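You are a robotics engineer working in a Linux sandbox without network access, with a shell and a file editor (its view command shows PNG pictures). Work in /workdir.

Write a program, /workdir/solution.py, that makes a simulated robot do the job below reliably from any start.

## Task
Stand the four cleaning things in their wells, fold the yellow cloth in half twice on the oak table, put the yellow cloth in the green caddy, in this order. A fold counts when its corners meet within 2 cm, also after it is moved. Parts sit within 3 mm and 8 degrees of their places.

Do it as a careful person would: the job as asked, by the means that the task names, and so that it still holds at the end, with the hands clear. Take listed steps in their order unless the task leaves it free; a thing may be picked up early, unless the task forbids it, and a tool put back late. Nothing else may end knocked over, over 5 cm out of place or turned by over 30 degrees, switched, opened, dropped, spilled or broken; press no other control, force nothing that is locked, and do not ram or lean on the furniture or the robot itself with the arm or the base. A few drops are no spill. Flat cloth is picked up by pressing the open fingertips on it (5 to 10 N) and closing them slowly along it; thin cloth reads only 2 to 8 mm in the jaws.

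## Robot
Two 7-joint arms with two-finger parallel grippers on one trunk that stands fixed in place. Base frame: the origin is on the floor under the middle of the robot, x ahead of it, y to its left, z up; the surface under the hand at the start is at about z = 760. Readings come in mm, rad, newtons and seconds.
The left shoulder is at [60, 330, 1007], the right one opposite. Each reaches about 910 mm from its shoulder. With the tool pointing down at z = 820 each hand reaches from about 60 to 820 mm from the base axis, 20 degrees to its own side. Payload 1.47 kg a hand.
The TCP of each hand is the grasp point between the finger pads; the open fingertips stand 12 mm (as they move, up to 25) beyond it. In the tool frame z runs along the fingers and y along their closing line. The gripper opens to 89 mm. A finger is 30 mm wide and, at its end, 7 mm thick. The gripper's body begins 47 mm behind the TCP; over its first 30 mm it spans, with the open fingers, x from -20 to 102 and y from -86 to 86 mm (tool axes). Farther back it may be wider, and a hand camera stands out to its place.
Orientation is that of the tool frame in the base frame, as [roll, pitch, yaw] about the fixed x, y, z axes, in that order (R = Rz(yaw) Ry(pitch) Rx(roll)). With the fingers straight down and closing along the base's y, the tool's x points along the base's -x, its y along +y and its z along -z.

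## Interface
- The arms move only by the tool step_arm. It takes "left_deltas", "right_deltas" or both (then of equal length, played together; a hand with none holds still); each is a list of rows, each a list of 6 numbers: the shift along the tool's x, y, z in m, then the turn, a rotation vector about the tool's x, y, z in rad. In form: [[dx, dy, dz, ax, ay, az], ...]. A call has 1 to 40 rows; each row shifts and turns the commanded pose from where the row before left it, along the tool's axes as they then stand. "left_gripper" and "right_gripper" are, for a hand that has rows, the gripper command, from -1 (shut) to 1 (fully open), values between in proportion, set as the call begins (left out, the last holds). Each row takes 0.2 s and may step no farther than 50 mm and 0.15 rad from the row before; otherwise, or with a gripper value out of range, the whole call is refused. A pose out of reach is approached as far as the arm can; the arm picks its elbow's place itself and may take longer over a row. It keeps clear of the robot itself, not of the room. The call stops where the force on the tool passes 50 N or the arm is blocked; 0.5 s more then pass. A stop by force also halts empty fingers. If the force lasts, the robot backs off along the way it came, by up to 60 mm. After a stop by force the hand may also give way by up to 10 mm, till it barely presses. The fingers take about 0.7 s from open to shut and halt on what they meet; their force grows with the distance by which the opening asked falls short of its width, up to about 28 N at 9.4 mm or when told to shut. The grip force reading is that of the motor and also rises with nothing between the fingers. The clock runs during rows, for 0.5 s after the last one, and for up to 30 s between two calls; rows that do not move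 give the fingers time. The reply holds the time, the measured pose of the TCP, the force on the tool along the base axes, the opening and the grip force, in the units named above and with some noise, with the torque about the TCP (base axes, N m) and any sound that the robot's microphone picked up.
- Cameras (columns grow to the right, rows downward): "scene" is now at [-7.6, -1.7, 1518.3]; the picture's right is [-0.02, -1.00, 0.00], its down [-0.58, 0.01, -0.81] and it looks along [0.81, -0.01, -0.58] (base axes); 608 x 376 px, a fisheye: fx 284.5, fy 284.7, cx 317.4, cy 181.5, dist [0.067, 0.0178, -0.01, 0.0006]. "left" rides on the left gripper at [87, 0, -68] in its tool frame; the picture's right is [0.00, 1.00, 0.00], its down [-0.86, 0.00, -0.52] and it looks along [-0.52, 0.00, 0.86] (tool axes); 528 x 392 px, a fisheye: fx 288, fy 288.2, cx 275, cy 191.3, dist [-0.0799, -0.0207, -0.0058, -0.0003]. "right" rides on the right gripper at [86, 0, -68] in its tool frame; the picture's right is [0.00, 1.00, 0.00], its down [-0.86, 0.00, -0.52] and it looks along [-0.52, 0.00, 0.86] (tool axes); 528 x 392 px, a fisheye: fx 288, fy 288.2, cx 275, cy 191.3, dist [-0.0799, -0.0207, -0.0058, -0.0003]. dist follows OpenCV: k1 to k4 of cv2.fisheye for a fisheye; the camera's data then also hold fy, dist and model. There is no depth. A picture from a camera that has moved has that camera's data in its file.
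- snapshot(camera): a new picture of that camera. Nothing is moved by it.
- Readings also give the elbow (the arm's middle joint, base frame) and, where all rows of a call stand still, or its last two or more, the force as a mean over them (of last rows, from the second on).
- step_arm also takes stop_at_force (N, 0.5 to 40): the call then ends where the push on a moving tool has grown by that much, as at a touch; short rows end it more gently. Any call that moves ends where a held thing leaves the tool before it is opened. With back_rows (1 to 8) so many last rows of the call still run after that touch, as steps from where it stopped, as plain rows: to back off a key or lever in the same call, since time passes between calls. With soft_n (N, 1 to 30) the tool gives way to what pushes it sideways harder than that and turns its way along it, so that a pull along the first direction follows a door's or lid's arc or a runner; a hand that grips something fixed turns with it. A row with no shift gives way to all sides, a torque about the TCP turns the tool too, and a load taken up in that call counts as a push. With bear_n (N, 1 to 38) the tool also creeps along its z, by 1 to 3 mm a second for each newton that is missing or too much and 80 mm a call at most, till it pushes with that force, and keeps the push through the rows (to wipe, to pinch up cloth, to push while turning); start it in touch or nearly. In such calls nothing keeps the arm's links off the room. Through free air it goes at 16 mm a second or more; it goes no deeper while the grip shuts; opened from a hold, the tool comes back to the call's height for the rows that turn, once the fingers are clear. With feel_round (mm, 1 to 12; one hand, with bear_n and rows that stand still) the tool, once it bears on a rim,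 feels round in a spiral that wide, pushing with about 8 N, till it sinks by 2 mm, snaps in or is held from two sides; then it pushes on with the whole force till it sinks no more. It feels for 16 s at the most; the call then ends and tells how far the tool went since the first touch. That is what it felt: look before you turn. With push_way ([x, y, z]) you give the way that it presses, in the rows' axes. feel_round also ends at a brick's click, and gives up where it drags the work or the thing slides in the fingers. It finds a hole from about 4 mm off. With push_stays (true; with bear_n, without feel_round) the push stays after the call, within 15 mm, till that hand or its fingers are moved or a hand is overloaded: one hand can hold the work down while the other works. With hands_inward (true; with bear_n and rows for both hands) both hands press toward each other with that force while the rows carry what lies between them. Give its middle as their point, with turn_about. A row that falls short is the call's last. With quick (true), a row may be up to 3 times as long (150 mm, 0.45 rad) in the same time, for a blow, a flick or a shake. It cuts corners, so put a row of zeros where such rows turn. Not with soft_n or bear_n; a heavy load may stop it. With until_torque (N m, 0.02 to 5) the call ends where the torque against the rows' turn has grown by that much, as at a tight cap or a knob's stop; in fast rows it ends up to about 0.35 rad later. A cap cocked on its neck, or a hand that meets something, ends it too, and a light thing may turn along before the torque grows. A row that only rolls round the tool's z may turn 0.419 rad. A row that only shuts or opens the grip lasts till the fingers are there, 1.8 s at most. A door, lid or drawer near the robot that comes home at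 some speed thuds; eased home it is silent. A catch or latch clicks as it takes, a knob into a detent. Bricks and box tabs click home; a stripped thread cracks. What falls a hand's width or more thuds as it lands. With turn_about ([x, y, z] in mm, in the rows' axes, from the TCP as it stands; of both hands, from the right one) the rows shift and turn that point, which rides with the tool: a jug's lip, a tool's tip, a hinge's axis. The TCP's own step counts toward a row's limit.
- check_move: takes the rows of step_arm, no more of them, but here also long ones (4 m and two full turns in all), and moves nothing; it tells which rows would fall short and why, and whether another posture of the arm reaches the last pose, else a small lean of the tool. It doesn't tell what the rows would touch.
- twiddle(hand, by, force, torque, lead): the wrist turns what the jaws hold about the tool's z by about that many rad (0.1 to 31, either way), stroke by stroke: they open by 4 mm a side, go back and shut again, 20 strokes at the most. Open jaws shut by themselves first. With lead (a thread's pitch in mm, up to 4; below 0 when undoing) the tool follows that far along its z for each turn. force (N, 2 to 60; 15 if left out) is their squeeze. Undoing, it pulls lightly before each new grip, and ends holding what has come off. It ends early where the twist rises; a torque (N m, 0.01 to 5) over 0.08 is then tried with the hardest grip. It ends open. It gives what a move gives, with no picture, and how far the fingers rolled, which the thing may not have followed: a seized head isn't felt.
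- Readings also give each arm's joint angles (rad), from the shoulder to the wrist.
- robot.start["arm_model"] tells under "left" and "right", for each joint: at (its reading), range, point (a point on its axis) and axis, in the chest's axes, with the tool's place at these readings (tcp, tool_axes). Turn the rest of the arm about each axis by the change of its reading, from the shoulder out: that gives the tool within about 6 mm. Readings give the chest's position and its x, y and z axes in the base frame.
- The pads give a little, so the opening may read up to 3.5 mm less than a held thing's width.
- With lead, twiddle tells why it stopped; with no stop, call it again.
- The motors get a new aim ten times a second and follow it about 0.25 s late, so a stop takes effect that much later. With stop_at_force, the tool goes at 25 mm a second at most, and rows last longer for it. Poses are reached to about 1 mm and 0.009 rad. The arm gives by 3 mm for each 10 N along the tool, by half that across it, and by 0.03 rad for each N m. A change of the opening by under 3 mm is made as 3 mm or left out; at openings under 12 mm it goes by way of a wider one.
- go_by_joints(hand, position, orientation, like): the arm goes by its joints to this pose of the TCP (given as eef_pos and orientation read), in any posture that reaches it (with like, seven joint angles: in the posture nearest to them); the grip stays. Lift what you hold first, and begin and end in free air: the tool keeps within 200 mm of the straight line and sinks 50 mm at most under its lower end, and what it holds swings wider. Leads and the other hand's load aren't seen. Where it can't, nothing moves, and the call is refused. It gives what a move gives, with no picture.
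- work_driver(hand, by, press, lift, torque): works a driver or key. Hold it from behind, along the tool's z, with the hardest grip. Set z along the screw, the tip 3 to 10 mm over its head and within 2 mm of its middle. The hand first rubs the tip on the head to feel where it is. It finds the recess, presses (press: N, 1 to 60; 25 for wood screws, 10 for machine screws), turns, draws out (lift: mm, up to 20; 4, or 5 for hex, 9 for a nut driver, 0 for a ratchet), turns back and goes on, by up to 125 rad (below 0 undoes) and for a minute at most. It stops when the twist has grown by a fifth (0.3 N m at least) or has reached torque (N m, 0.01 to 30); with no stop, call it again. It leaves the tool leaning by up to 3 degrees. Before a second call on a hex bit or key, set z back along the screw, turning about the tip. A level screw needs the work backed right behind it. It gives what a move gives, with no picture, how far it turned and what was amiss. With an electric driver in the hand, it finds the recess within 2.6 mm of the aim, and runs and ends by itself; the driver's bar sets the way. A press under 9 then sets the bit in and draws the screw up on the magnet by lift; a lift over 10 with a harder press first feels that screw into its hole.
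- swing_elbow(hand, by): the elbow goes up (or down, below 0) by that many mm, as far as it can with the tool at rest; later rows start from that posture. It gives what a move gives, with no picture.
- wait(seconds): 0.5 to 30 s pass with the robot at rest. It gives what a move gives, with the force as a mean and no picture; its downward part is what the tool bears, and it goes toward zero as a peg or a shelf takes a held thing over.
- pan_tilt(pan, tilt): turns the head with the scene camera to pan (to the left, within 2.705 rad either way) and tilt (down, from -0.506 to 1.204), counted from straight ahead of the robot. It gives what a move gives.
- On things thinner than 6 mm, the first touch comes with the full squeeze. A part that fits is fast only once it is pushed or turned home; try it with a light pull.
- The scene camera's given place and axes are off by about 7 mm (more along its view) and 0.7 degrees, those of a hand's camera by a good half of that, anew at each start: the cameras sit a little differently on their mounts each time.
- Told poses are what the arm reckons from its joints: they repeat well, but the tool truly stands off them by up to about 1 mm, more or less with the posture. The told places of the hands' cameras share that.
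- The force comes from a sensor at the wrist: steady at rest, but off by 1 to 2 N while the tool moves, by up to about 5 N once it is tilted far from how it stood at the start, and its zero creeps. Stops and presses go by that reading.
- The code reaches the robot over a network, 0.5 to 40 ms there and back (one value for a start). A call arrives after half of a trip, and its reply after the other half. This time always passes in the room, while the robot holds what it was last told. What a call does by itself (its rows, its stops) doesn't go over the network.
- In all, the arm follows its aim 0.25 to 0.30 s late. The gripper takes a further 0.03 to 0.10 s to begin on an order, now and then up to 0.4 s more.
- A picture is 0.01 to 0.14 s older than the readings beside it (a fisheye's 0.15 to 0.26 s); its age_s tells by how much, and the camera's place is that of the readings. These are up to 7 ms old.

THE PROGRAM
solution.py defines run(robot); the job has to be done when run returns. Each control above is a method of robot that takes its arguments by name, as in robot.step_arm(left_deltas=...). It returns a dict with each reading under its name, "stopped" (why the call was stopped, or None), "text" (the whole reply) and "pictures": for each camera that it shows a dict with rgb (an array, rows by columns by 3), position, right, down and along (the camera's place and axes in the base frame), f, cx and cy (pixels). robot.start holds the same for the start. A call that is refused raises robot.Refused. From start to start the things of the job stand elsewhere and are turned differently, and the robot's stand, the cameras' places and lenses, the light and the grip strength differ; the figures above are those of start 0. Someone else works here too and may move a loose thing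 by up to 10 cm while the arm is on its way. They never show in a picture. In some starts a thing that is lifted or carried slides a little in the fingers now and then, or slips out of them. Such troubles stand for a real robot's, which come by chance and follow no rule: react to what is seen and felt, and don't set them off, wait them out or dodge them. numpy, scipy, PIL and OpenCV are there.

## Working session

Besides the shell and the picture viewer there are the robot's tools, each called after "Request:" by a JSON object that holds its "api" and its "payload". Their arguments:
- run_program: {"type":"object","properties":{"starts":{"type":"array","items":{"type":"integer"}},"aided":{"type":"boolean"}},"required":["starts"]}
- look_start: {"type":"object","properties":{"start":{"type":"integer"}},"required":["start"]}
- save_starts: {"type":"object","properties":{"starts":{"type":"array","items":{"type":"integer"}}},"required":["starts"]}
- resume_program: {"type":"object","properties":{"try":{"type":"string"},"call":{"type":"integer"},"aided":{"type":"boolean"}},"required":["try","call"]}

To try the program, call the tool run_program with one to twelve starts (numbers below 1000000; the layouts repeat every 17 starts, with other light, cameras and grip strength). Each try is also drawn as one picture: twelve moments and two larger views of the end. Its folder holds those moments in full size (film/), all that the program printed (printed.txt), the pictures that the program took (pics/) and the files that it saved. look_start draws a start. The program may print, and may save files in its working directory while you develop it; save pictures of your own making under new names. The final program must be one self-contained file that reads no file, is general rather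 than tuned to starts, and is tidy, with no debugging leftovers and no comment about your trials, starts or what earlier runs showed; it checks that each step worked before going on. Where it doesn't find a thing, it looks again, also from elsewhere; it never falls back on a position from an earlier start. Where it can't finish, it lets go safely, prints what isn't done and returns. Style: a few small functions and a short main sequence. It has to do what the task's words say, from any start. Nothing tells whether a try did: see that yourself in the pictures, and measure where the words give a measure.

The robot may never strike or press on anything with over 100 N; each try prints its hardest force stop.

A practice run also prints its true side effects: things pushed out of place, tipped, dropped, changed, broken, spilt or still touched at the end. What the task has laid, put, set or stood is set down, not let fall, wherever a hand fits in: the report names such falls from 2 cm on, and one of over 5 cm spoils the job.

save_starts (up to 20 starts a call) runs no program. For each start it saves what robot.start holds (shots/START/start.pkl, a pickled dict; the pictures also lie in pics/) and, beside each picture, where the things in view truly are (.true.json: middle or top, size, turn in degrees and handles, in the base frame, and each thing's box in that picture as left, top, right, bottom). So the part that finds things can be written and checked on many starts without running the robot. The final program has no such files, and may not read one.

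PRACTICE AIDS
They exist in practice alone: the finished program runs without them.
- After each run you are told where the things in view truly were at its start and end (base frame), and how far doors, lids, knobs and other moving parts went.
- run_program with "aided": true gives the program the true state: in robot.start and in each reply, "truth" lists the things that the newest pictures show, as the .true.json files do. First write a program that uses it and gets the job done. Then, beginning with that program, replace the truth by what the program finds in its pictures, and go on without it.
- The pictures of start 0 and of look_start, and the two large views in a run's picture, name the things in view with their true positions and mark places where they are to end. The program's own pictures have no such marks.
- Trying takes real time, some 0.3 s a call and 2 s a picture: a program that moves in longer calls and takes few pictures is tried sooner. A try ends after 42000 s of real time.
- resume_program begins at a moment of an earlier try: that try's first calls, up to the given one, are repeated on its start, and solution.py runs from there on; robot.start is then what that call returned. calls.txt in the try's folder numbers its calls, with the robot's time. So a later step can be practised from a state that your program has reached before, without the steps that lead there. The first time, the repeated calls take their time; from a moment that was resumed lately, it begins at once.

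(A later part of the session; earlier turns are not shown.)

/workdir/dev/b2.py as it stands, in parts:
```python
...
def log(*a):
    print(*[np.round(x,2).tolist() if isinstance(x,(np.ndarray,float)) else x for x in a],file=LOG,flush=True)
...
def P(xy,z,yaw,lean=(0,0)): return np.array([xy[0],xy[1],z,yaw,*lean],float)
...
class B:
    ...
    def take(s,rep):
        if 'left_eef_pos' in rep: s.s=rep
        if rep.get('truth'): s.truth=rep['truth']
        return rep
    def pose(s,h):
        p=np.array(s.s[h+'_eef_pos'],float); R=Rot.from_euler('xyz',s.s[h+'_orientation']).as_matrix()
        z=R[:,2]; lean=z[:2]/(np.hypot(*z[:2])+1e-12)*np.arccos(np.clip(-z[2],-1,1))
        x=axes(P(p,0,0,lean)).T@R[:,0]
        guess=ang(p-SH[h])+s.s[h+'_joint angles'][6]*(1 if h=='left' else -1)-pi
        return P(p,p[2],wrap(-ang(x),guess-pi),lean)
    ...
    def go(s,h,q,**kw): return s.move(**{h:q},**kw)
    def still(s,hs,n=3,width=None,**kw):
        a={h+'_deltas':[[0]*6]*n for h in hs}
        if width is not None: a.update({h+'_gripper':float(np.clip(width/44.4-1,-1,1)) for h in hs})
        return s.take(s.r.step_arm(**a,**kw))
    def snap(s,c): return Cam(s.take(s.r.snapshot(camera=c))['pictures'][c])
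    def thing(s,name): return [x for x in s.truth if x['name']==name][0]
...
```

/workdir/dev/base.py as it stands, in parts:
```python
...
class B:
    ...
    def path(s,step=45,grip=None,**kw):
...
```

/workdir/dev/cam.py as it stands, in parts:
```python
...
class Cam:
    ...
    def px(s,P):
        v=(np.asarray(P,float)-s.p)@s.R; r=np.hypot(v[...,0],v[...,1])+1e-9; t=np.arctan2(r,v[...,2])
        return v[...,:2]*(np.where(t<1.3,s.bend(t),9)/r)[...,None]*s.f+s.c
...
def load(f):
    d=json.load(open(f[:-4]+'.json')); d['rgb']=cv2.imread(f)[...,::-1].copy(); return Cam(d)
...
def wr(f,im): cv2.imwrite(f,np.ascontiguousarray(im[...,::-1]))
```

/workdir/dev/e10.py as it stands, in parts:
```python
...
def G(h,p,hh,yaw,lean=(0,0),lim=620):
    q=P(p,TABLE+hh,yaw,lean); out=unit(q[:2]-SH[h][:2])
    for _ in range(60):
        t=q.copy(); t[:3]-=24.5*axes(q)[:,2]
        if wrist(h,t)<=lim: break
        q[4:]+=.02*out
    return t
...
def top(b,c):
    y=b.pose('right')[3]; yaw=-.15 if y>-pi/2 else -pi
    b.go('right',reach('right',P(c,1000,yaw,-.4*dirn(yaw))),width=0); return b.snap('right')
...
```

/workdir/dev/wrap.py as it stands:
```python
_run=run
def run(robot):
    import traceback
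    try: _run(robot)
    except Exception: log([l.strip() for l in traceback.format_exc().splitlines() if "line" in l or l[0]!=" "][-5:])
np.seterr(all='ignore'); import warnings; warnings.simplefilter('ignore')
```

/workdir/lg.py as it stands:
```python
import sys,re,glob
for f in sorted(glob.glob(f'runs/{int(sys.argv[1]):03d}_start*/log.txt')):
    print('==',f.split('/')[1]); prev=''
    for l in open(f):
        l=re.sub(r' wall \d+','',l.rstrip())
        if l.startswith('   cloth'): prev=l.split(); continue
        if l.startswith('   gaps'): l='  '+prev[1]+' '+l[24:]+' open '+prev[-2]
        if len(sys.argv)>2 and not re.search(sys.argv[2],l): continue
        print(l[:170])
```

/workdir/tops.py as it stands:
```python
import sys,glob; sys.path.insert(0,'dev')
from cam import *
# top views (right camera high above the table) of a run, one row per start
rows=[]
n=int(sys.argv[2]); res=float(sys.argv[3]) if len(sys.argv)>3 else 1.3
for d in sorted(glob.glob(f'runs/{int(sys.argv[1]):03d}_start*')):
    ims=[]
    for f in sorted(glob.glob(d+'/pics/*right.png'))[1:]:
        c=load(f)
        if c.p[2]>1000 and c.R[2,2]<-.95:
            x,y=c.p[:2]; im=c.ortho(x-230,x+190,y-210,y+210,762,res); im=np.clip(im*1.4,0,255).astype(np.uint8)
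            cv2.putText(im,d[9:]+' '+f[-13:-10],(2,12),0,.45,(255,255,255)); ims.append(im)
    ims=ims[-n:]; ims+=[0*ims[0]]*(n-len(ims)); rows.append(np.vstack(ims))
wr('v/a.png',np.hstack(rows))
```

View /workdir/v/a.png

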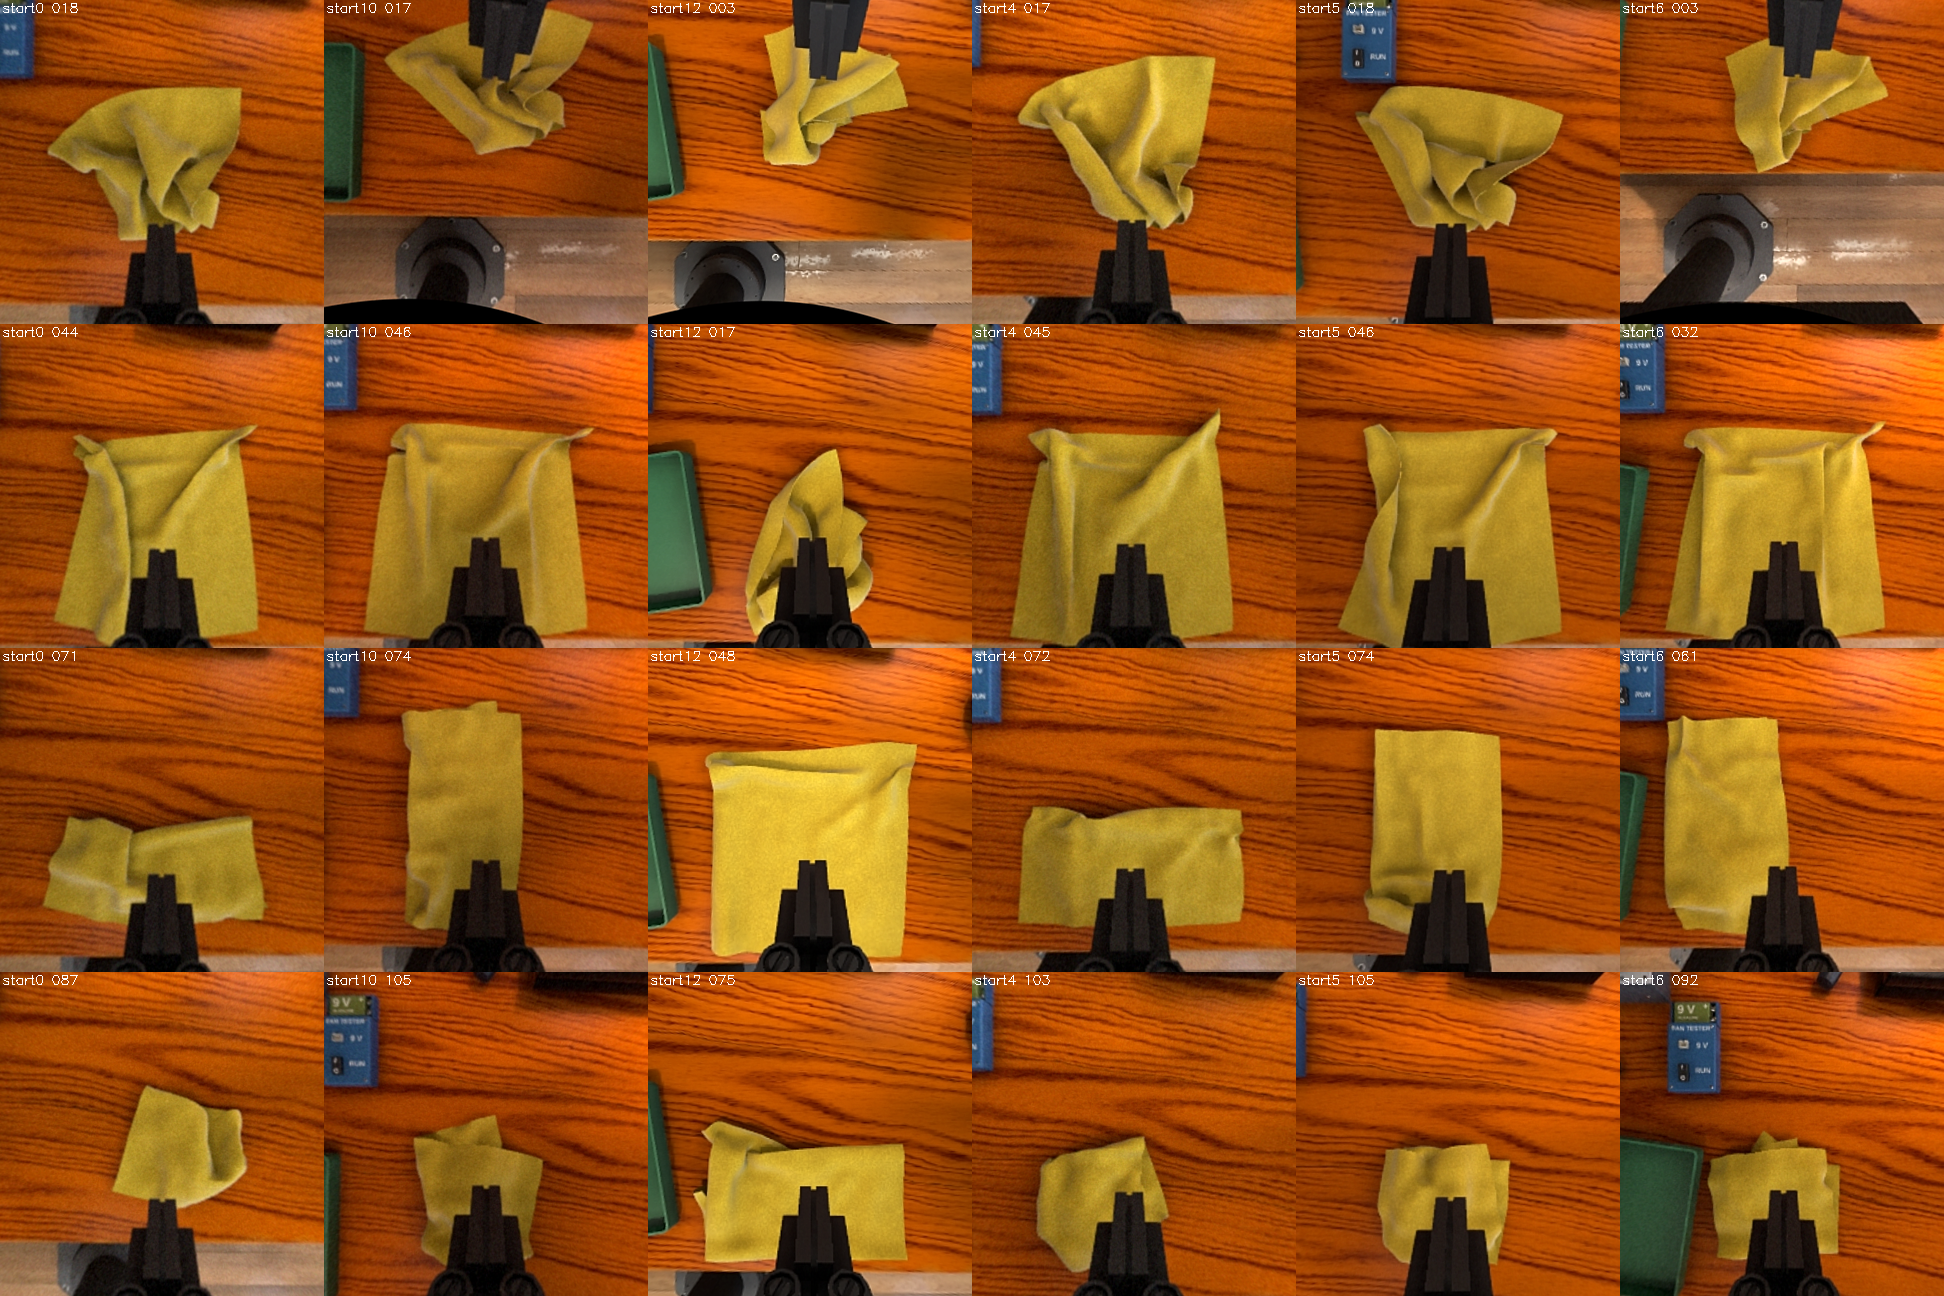

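```bash
cd /workdir; for s in 10 4 6 5; do echo $s; grep -E "cloth (FLAT|pinched |hang1|FOLD1)" runs/012_start$s/log.txt | cut -c9-120; done; python - <<'E'
import glob,sys; sys.path.insert(0,'dev')
from cam import *
rows=[]
for s in(10,4,6,5):
    F=sorted(glob.glob(f'runs/012_start{s}/pics/*.png'))[3:]
    sc=[f for f in F if 'scene' in f]; i=F.index(sc[0]); a=load(sc[0]); r=load(F[i+1])
    u,v=a.px([560,-200,850]).astype(int); A=cv2.resize(a.rgb[v-70:v+60,u-90:u+90],(540,390),interpolation=cv2.INTER_CUBIC)
    rows.append(np.vstack([A[:,:480],r.rgb[:390,24:504]]))
wr('v/a.png',np.clip(np.hstack(rows)*1.5,0,255).astype(np.uint8))
E
```

```text
10
 FLAT [[443, -40, 761], [450, -331, 762], [707, -333, 778], [686, -75, 761]] 0.83 786.0
 pinched [[469, -37, 761], [470, -330, 762], [700, -342, 765], [677, -58, 761]] 0.78 789.0
 hang1 [[564, -36, 813], [589, -313, 800], [595, -339, 820], [592, -57, 818]] 0.16 948.0
 FOLD1 [[445, -230, 761], [738, -241, 762], [756, -209, 761], [461, -224, 761]] 0.49 791.0
4
 FLAT [[344, -40, 763], [350, -329, 762], [638, -311, 769], [603, -71, 761]] 0.82 787.0
 pinched [[360, -50, 763], [383, -340, 762], [603, -342, 766], [596, -56, 761]] 0.77 790.0
 hang1 [[479, -51, 798], [473, -321, 801], [499, -335, 814], [477, -89, 823]] 0.16 948.0
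 FOLD1 [[372, -52, 762], [371, -340, 761], [387, -339, 761], [421, -92, 764]] 0.5 790.0
6
 FLAT [[397, -78, 763], [398, -367, 762], [666, -362, 784], [639, -106, 761]] 0.8 790.0
 pinched [[418, -79, 762], [434, -368, 762], [655, -367, 761], [623, -108, 761]] 0.71 798.0
 hang1 [[501, -79, 812], [519, -335, 812], [547, -364, 814], [571, -115, 826]] 0.16 947.0
 FOLD1 [[398, -238, 761], [684, -228, 765], [688, -214, 761], [438, -182, 762]] 0.5 782.0
5
 FLAT [[405, -47, 761], [401, -333, 762], [653, -329, 761], [660, -109, 787]] 0.77 787.0
 pinched [[431, -40, 761], [411, -327, 762], [656, -323, 763], [642, -115, 781]] 0.7 791.0
 hang1 [[561, -63, 805], [515, -316, 787], [541, -320, 812], [590, -126, 837]] 0.13 950.0
 FOLD1 [[377, -220, 761], [661, -253, 762], [663, -218, 761], [401, -145, 763]] 0.49 789.0
```

View /workdir/v/a.png

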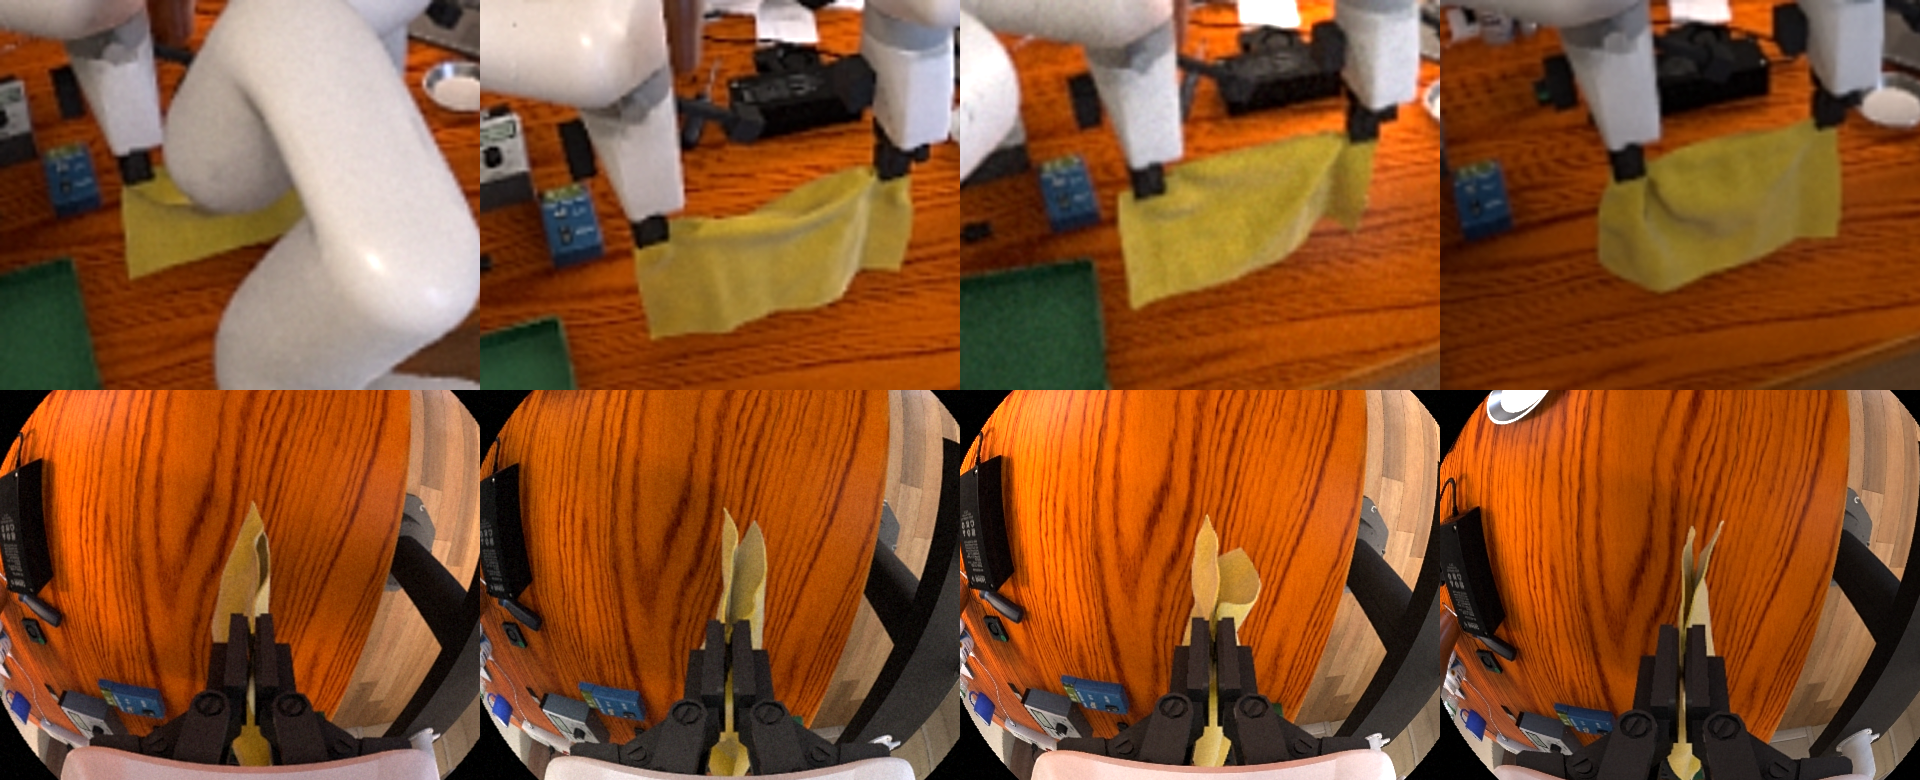

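```bash
cd /workdir
sed -n 72,78p runs/012_start10/calls.txt; sed -n '1,/^def run/p' dev/e10.py | head -n -1 > dev/l3.py; cat > dev/e11.py <<'E'
def cs(b,tag):
    o=np.array(b.thing('yellow cloth')['own_corners']); log(tag,o[:,:2].astype(int).tolist(),b.s['right_eef_pos'],'F',b.s['right_contact_force'],'w',b.s['right_grip_width'],b.s['right_gripper_force'],'t',b.s['t']); return o
def drag(b,p,d,f):
    yaw=b.pose('right')[3]
    b.go('right',[G('right',p,40,yaw),G('right',p,10,yaw)],width=0); b.go('right',G('right',p,-5,yaw),stop_at_force=1,step=4); cs(b,'touch')
    b.still(['right'],2,bear_n=f); cs(b,'press %g'%f)
    b.go('right',b.pose('right')+[*d,0,0,0,0],step=5,bear_n=f); cs(b,'dragged %s'%d)
    b.go('right',b.pose('right')+[0,0,30,0,0,0]); cs(b,'up')
def run(robot):
    b=B(robot); b.snap('scene') if False else None
    b.s=b.take(robot.wait(seconds=.5)); cs(b,'start')
    b.go('right',P([600,-170],900,-pi))
    drag(b,np.array([715.,-135]),[0,12],2)
    drag(b,np.array([715.,-150]),[0,10],6)
    drag(b,np.array([725.,-205]),[12,0],2)
    top(b,[620,-170])
    h='right'; yaw=-1.5*pi
    for x,yy,f in((600,-205,7),):
        p=np.array([x,yy]); g=lambda hh:G(h,p,hh,yaw)
        b.go(h,[g(60),g(10)],width=56); b.go(h,g(-10),stop_at_force=2,step=4); b.still([h],2,bear_n=f); cs(b,'pressed')
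        for w in(48,40,32,24,14,0): b.still([h],1,bear_n=f,width=w); cs(b,'close')
        b.go(h,g(60),step=20); cs(b,'lift'); b.snap('right'); b.snap('scene')
E
cat dev/b2.py dev/cam.py dev/l3.py dev/e11.py dev/wrap.py > solution.py
```

```text
72 129.9 s step_arm
73 131.4 s step_arm
74 137.1 s step_arm
75 137.8 s step_arm
76 137.8 s snapshot
77 139.8 s step_arm
78 139.8 s snapshot
```

Request:
{"api": "resume_program", "payload": {"try": "012_start10", "call": 75, "aided": true}}

```text
start 10: the program ran to its end; ended at 174 s after 31 calls; force stops 0; side effects: cc cloth is still touched; picture: runs/013_start10/film.png
truly, at the start (base frame, mm): green caddy middle [552.0, 147.0, 773.0], turned -91.0 degrees; screen spray middle [729.0, 434.0, 818.0], turned 142.0 degrees; alcohol bottle middle [712.0, 151.0, 805.0], turned 37.0 degrees; swab tube middle [567.0, 341.0, 804.0], turned -79.0 degrees; lens brush middle [691.0, 222.0, 805.0], turned -98.0 degrees; yellow cloth middle [577.0, -186.0, 776.0], its own corners [[580.0, -130.0, 769.0], [535.0, -189.0, 761.0], [580.0, -310.0, 761.0], [661.0, -107.0, 761.0]], 27% lying open; green caddy top [551.0, 118.0, 764.0], turned -91.0 degrees; fan tester switch middle [755.0, 8.0, 788.0], turned to -9.0 degrees (shut -9.0, open 9.0); fan tester middle [790.0, 0.0, 776.0], turned -90.0 degrees
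truly, at the end (base frame, mm): green caddy middle [552.0, 147.0, 773.0], turned -91.0 degrees; screen spray middle [729.0, 434.0, 818.0], turned 142.0 degrees; alcohol bottle middle [712.0, 151.0, 805.0], turned 37.0 degrees; swab tube middle [567.0, 341.0, 804.0], turned -79.0 degrees; lens brush middle [691.0, 222.0, 805.0], turned -98.0 degrees; yellow cloth middle [625.0, -157.0, 783.0], its own corners [[612.0, -250.0, 824.0], [660.0, -217.0, 761.0], [754.0, -185.0, 762.0], [599.0, -235.0, 761.0]], 29% lying open; green caddy top [551.0, 118.0, 764.0], turned -91.0 degrees; fan tester middle [790.0, 0.0, 776.0], turned -90.0 degrees; fan tester battery middle [832.0, 0.0, 771.0], turned -90.0 degrees; mains connector middle [765.0, 123.0, 767.0], turned 0.0 degrees; base cover middle [891.0, -319.0, 800.0], turned -94.0 degrees; power brick middle [891.0, -325.0, 780.0], turned -94.0 degrees; cross screwdriver middle [953.0, -211.0, 773.0], turned -29.0 degrees; current dial middle [877.0, 73.0, 825.0], turned to -0.0 degrees (shut 0.0, open 240.0); load tester middle [914.0, 100.0, 789.0], turned -90.0 degrees; quiet fan middle [969.0, -124.0, 765.0], turned 93.0 degrees
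truly, parts that move: fan tester switch turns from -9 (shut) to 9 (open) degrees: -9 at the start, -9 to -9 on the way, -9 at the end; current dial turns from 0 (shut) to 240 (open) degrees: -0 at the start, -0 to -0 on the way, -0 at the end; quiet fan rotor turns from 0 (shut) to 360 (open) degrees: 0 at the start, 0 to 0 on the way, 0 at the end; load switch turns from -9 (shut) to 9 (open) degrees: -9 at the start, -9 to -9 on the way, -9 at the end
```

```bash
cd /workdir; python lg.py 13
```

```text
== 013_start10
start [[486, -233], [701, -241], [742, -203], [497, -222]] [600.1, -235.2, 793.6] F [0.0, 0.5, -0.1] w 2.4 7.1 t 138.8
touch [[620, -248], [656, -213], [739, -207], [518, -233]] [714.7, -135.0, 787.8] F [-0.6, 0.3, 0.7] w 2.4 7.2 t 144.7
press 2 [[620, -248], [656, -213], [739, -207], [518, -233]] [715.1, -134.9, 787.4] F [-0.8, 0.1, 1.3] w 2.4 7.3 t 145.6
dragged [0, 12] [[631, -246], [662, -207], [744, -193], [526, -237]] [714.6, -122.9, 786.9] F [-0.5, -0.2, 2.9] w 2.4 7.2 t 146.8
up [[633, -246], [665, -206], [744, -194], [528, -238]] [715.5, -123.1, 816.3] F [-0.1, 0.1, 0.1] w 2.4 7.0 t 147.7
touch [[623, -254], [661, -210], [742, -195], [527, -238]] [714.3, -150.0, 787.3] F [-0.7, 0.7, 1.4] w 2.4 7.5 t 149.9
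press 6 [[623, -254], [661, -210], [742, -196], [527, -238]] [714.5, -150.0, 786.8] F [-1.5, 0.3, 4.7] w 2.4 6.8 t 150.8
dragged [0, 10] [[623, -254], [664, -208], [743, -189], [527, -238]] [715.6, -142.2, 786.9] F [-0.6, -0.9, 6.1] w 2.4 7.4 t 151.7
up [[624, -254], [663, -208], [745, -188], [527, -238]] [714.9, -140.5, 813.5] F [-0.1, 0.3, 0.4] w 2.4 7.1 t 152.6
STOPPED stopped in row 3 (right hand): the held thing left the tool; the commanded pose is now the measured one
touch [[618, -258], [651, -218], [745, -190], [526, -239]] [725.3, -205.4, 785.9] F [0.0, 0.2, 0.4] w 0.0 0.1 t 155.2
press 2 [[618, -258], [651, -218], [745, -189], [526, -239]] [725.0, -204.5, 785.4] F [-0.3, 0.1, 3.0] w 0.0 0.0 t 156.2
dragged [12, 0] [[618, -258], [663, -216], [755, -186], [526, -239]] [736.6, -204.7, 785.5] F [-0.8, -0.1, 2.7] w 0.0 0.1 t 157.3
up [[618, -258], [660, -216], [754, -186], [526, -239]] [737.1, -205.1, 814.7] F [0.3, 0.3, 0.4] w 0.0 0.1 t 158.2
pressed [[622, -256], [662, -213], [754, -184], [529, -240]] [601.5, -205.7, 784.7] F [-0.2, 0.3, 4.6] w 55.9 1.0 t 167.1
close [[618, -256], [662, -213], [754, -184], [535, -240]] [601.9, -205.7, 785.5] F [-0.3, 0.9, 6.9] w 46.8 1.7 t 168.0
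close [[615, -255], [662, -213], [754, -184], [542, -240]] [602.1, -205.7, 786.8] F [0.9, 0.6, 7.6] w 36.7 0.9 t 168.9
close [[612, -255], [662, -213], [754, -184], [541, -236]] [602.2, -205.8, 787.3] F [0.8, 0.4, 8.1] w 30.5 1.8 t 169.8
close [[616, -252], [662, -213], [754, -184], [544, -234]] [602.5, -205.9, 787.2] F [0.8, 0.5, 8.0] w 20.9 1.2 t 170.8
close [[608, -253], [661, -213], [754, -184], [547, -237]] [602.7, -205.8, 787.2] F [1.5, 0.9, 7.1] w 11.3 2.3 t 171.7
close [[615, -252], [661, -214], [754, -185], [541, -229]] [602.7, -205.6, 787.2] F [1.1, 0.4, 7.0] w 4.1 27.9 t 173.2
lift [[612, -250], [660, -217], [754, -185], [599, -235]] [597.7, -205.0, 839.8] F [0.0, 0.3, -0.5] w 4.1 28.0 t 174.3
```

```bash
cd /workdir; awk '$2>98 && $2<112' runs/012_start10/calls.txt; awk '$2>62 && $2<72' runs/012_start10/calls.txt; ls runs; cat dev/e11.py | head -12
```

```text
54 99.9 s step_arm
55 101.0 s step_arm
56 102.5 s step_arm
57 105.6 s step_arm
58 107.2 s step_arm
59 107.2 s snapshot
60 107.2 s snapshot
61 110.3 s step_arm
33 62.2 s step_arm
34 64.7 s step_arm
35 67.8 s step_arm
36 67.8 s snapshot
37 70.9 s step_arm
38 71.8 s step_arm
002_start0
003_start0
004_start0
005_start0
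005_start1
005_start10
005_start3
005_start4
005_start5
006_start0
006_start12
006_start6
007_start0
007_start12
007_start4
007_start6
008_start10
008_start4
008_start5
008_start6
009_start0
009_start10
009_start12
009_start4
009_start5
009_start6
010_start12
011_start0
011_start10
011_start12
011_start4
011_start5
011_start6
012_start0
012_start10
012_start12
012_start4
012_start5
012_start6
013_start10
def cs(b,tag):
    o=np.array(b.thing('yellow cloth')['own_corners']); log(tag,o[:,:2].astype(int).tolist(),b.s['right_eef_pos'],'F',b.s['right_contact_force'],'w',b.s['right_grip_width'],b.s['right_gripper_force'],'t',b.s['t']); return o
def drag(b,p,d,f):
    yaw=b.pose('right')[3]
    b.go('right',[G('right',p,40,yaw),G('right',p,10,yaw)],width=0); b.go('right',G('right',p,-5,yaw),stop_at_force=1,step=4); cs(b,'touch')
    b.still(['right'],2,bear_n=f); cs(b,'press %g'%f)
    b.go('right',b.pose('right')+[*d,0,0,0,0],step=5,bear_n=f); cs(b,'dragged %s'%d)
    b.go('right',b.pose('right')+[0,0,30,0,0,0]); cs(b,'up')
def run(robot):
    b=B(robot); b.snap('scene') if False else None
    b.s=b.take(robot.wait(seconds=.5)); cs(b,'start')
    b.go('right',P([600,-170],900,-pi))
```

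```bash
cd /workdir; ls; ls dev; wc -l dev/*.py
```

```text
dev
lg.py
mont.py
pics
runs
shots
solution.py
start0
summ.py
tops.py
v
b2.py
base.py
cam.py
e1.py
e10.py
e11.py
e2.py
e3.py
e4.py
e5.py
e6.py
e7.py
e8.py
e9.py
l3.py
t1.py
wrap.py
  102 dev/b2.py
   73 dev/base.py
   31 dev/cam.py
   16 dev/e1.py
  109 dev/e10.py
   22 dev/e11.py
   11 dev/e2.py
   17 dev/e3.py
   24 dev/e4.py
   60 dev/e5.py
   43 dev/e6.py
   85 dev/e7.py
   17 dev/e8.py
   73 dev/e9.py
   70 dev/l3.py
   18 dev/t1.py
    6 dev/wrap.py
  777 total
```

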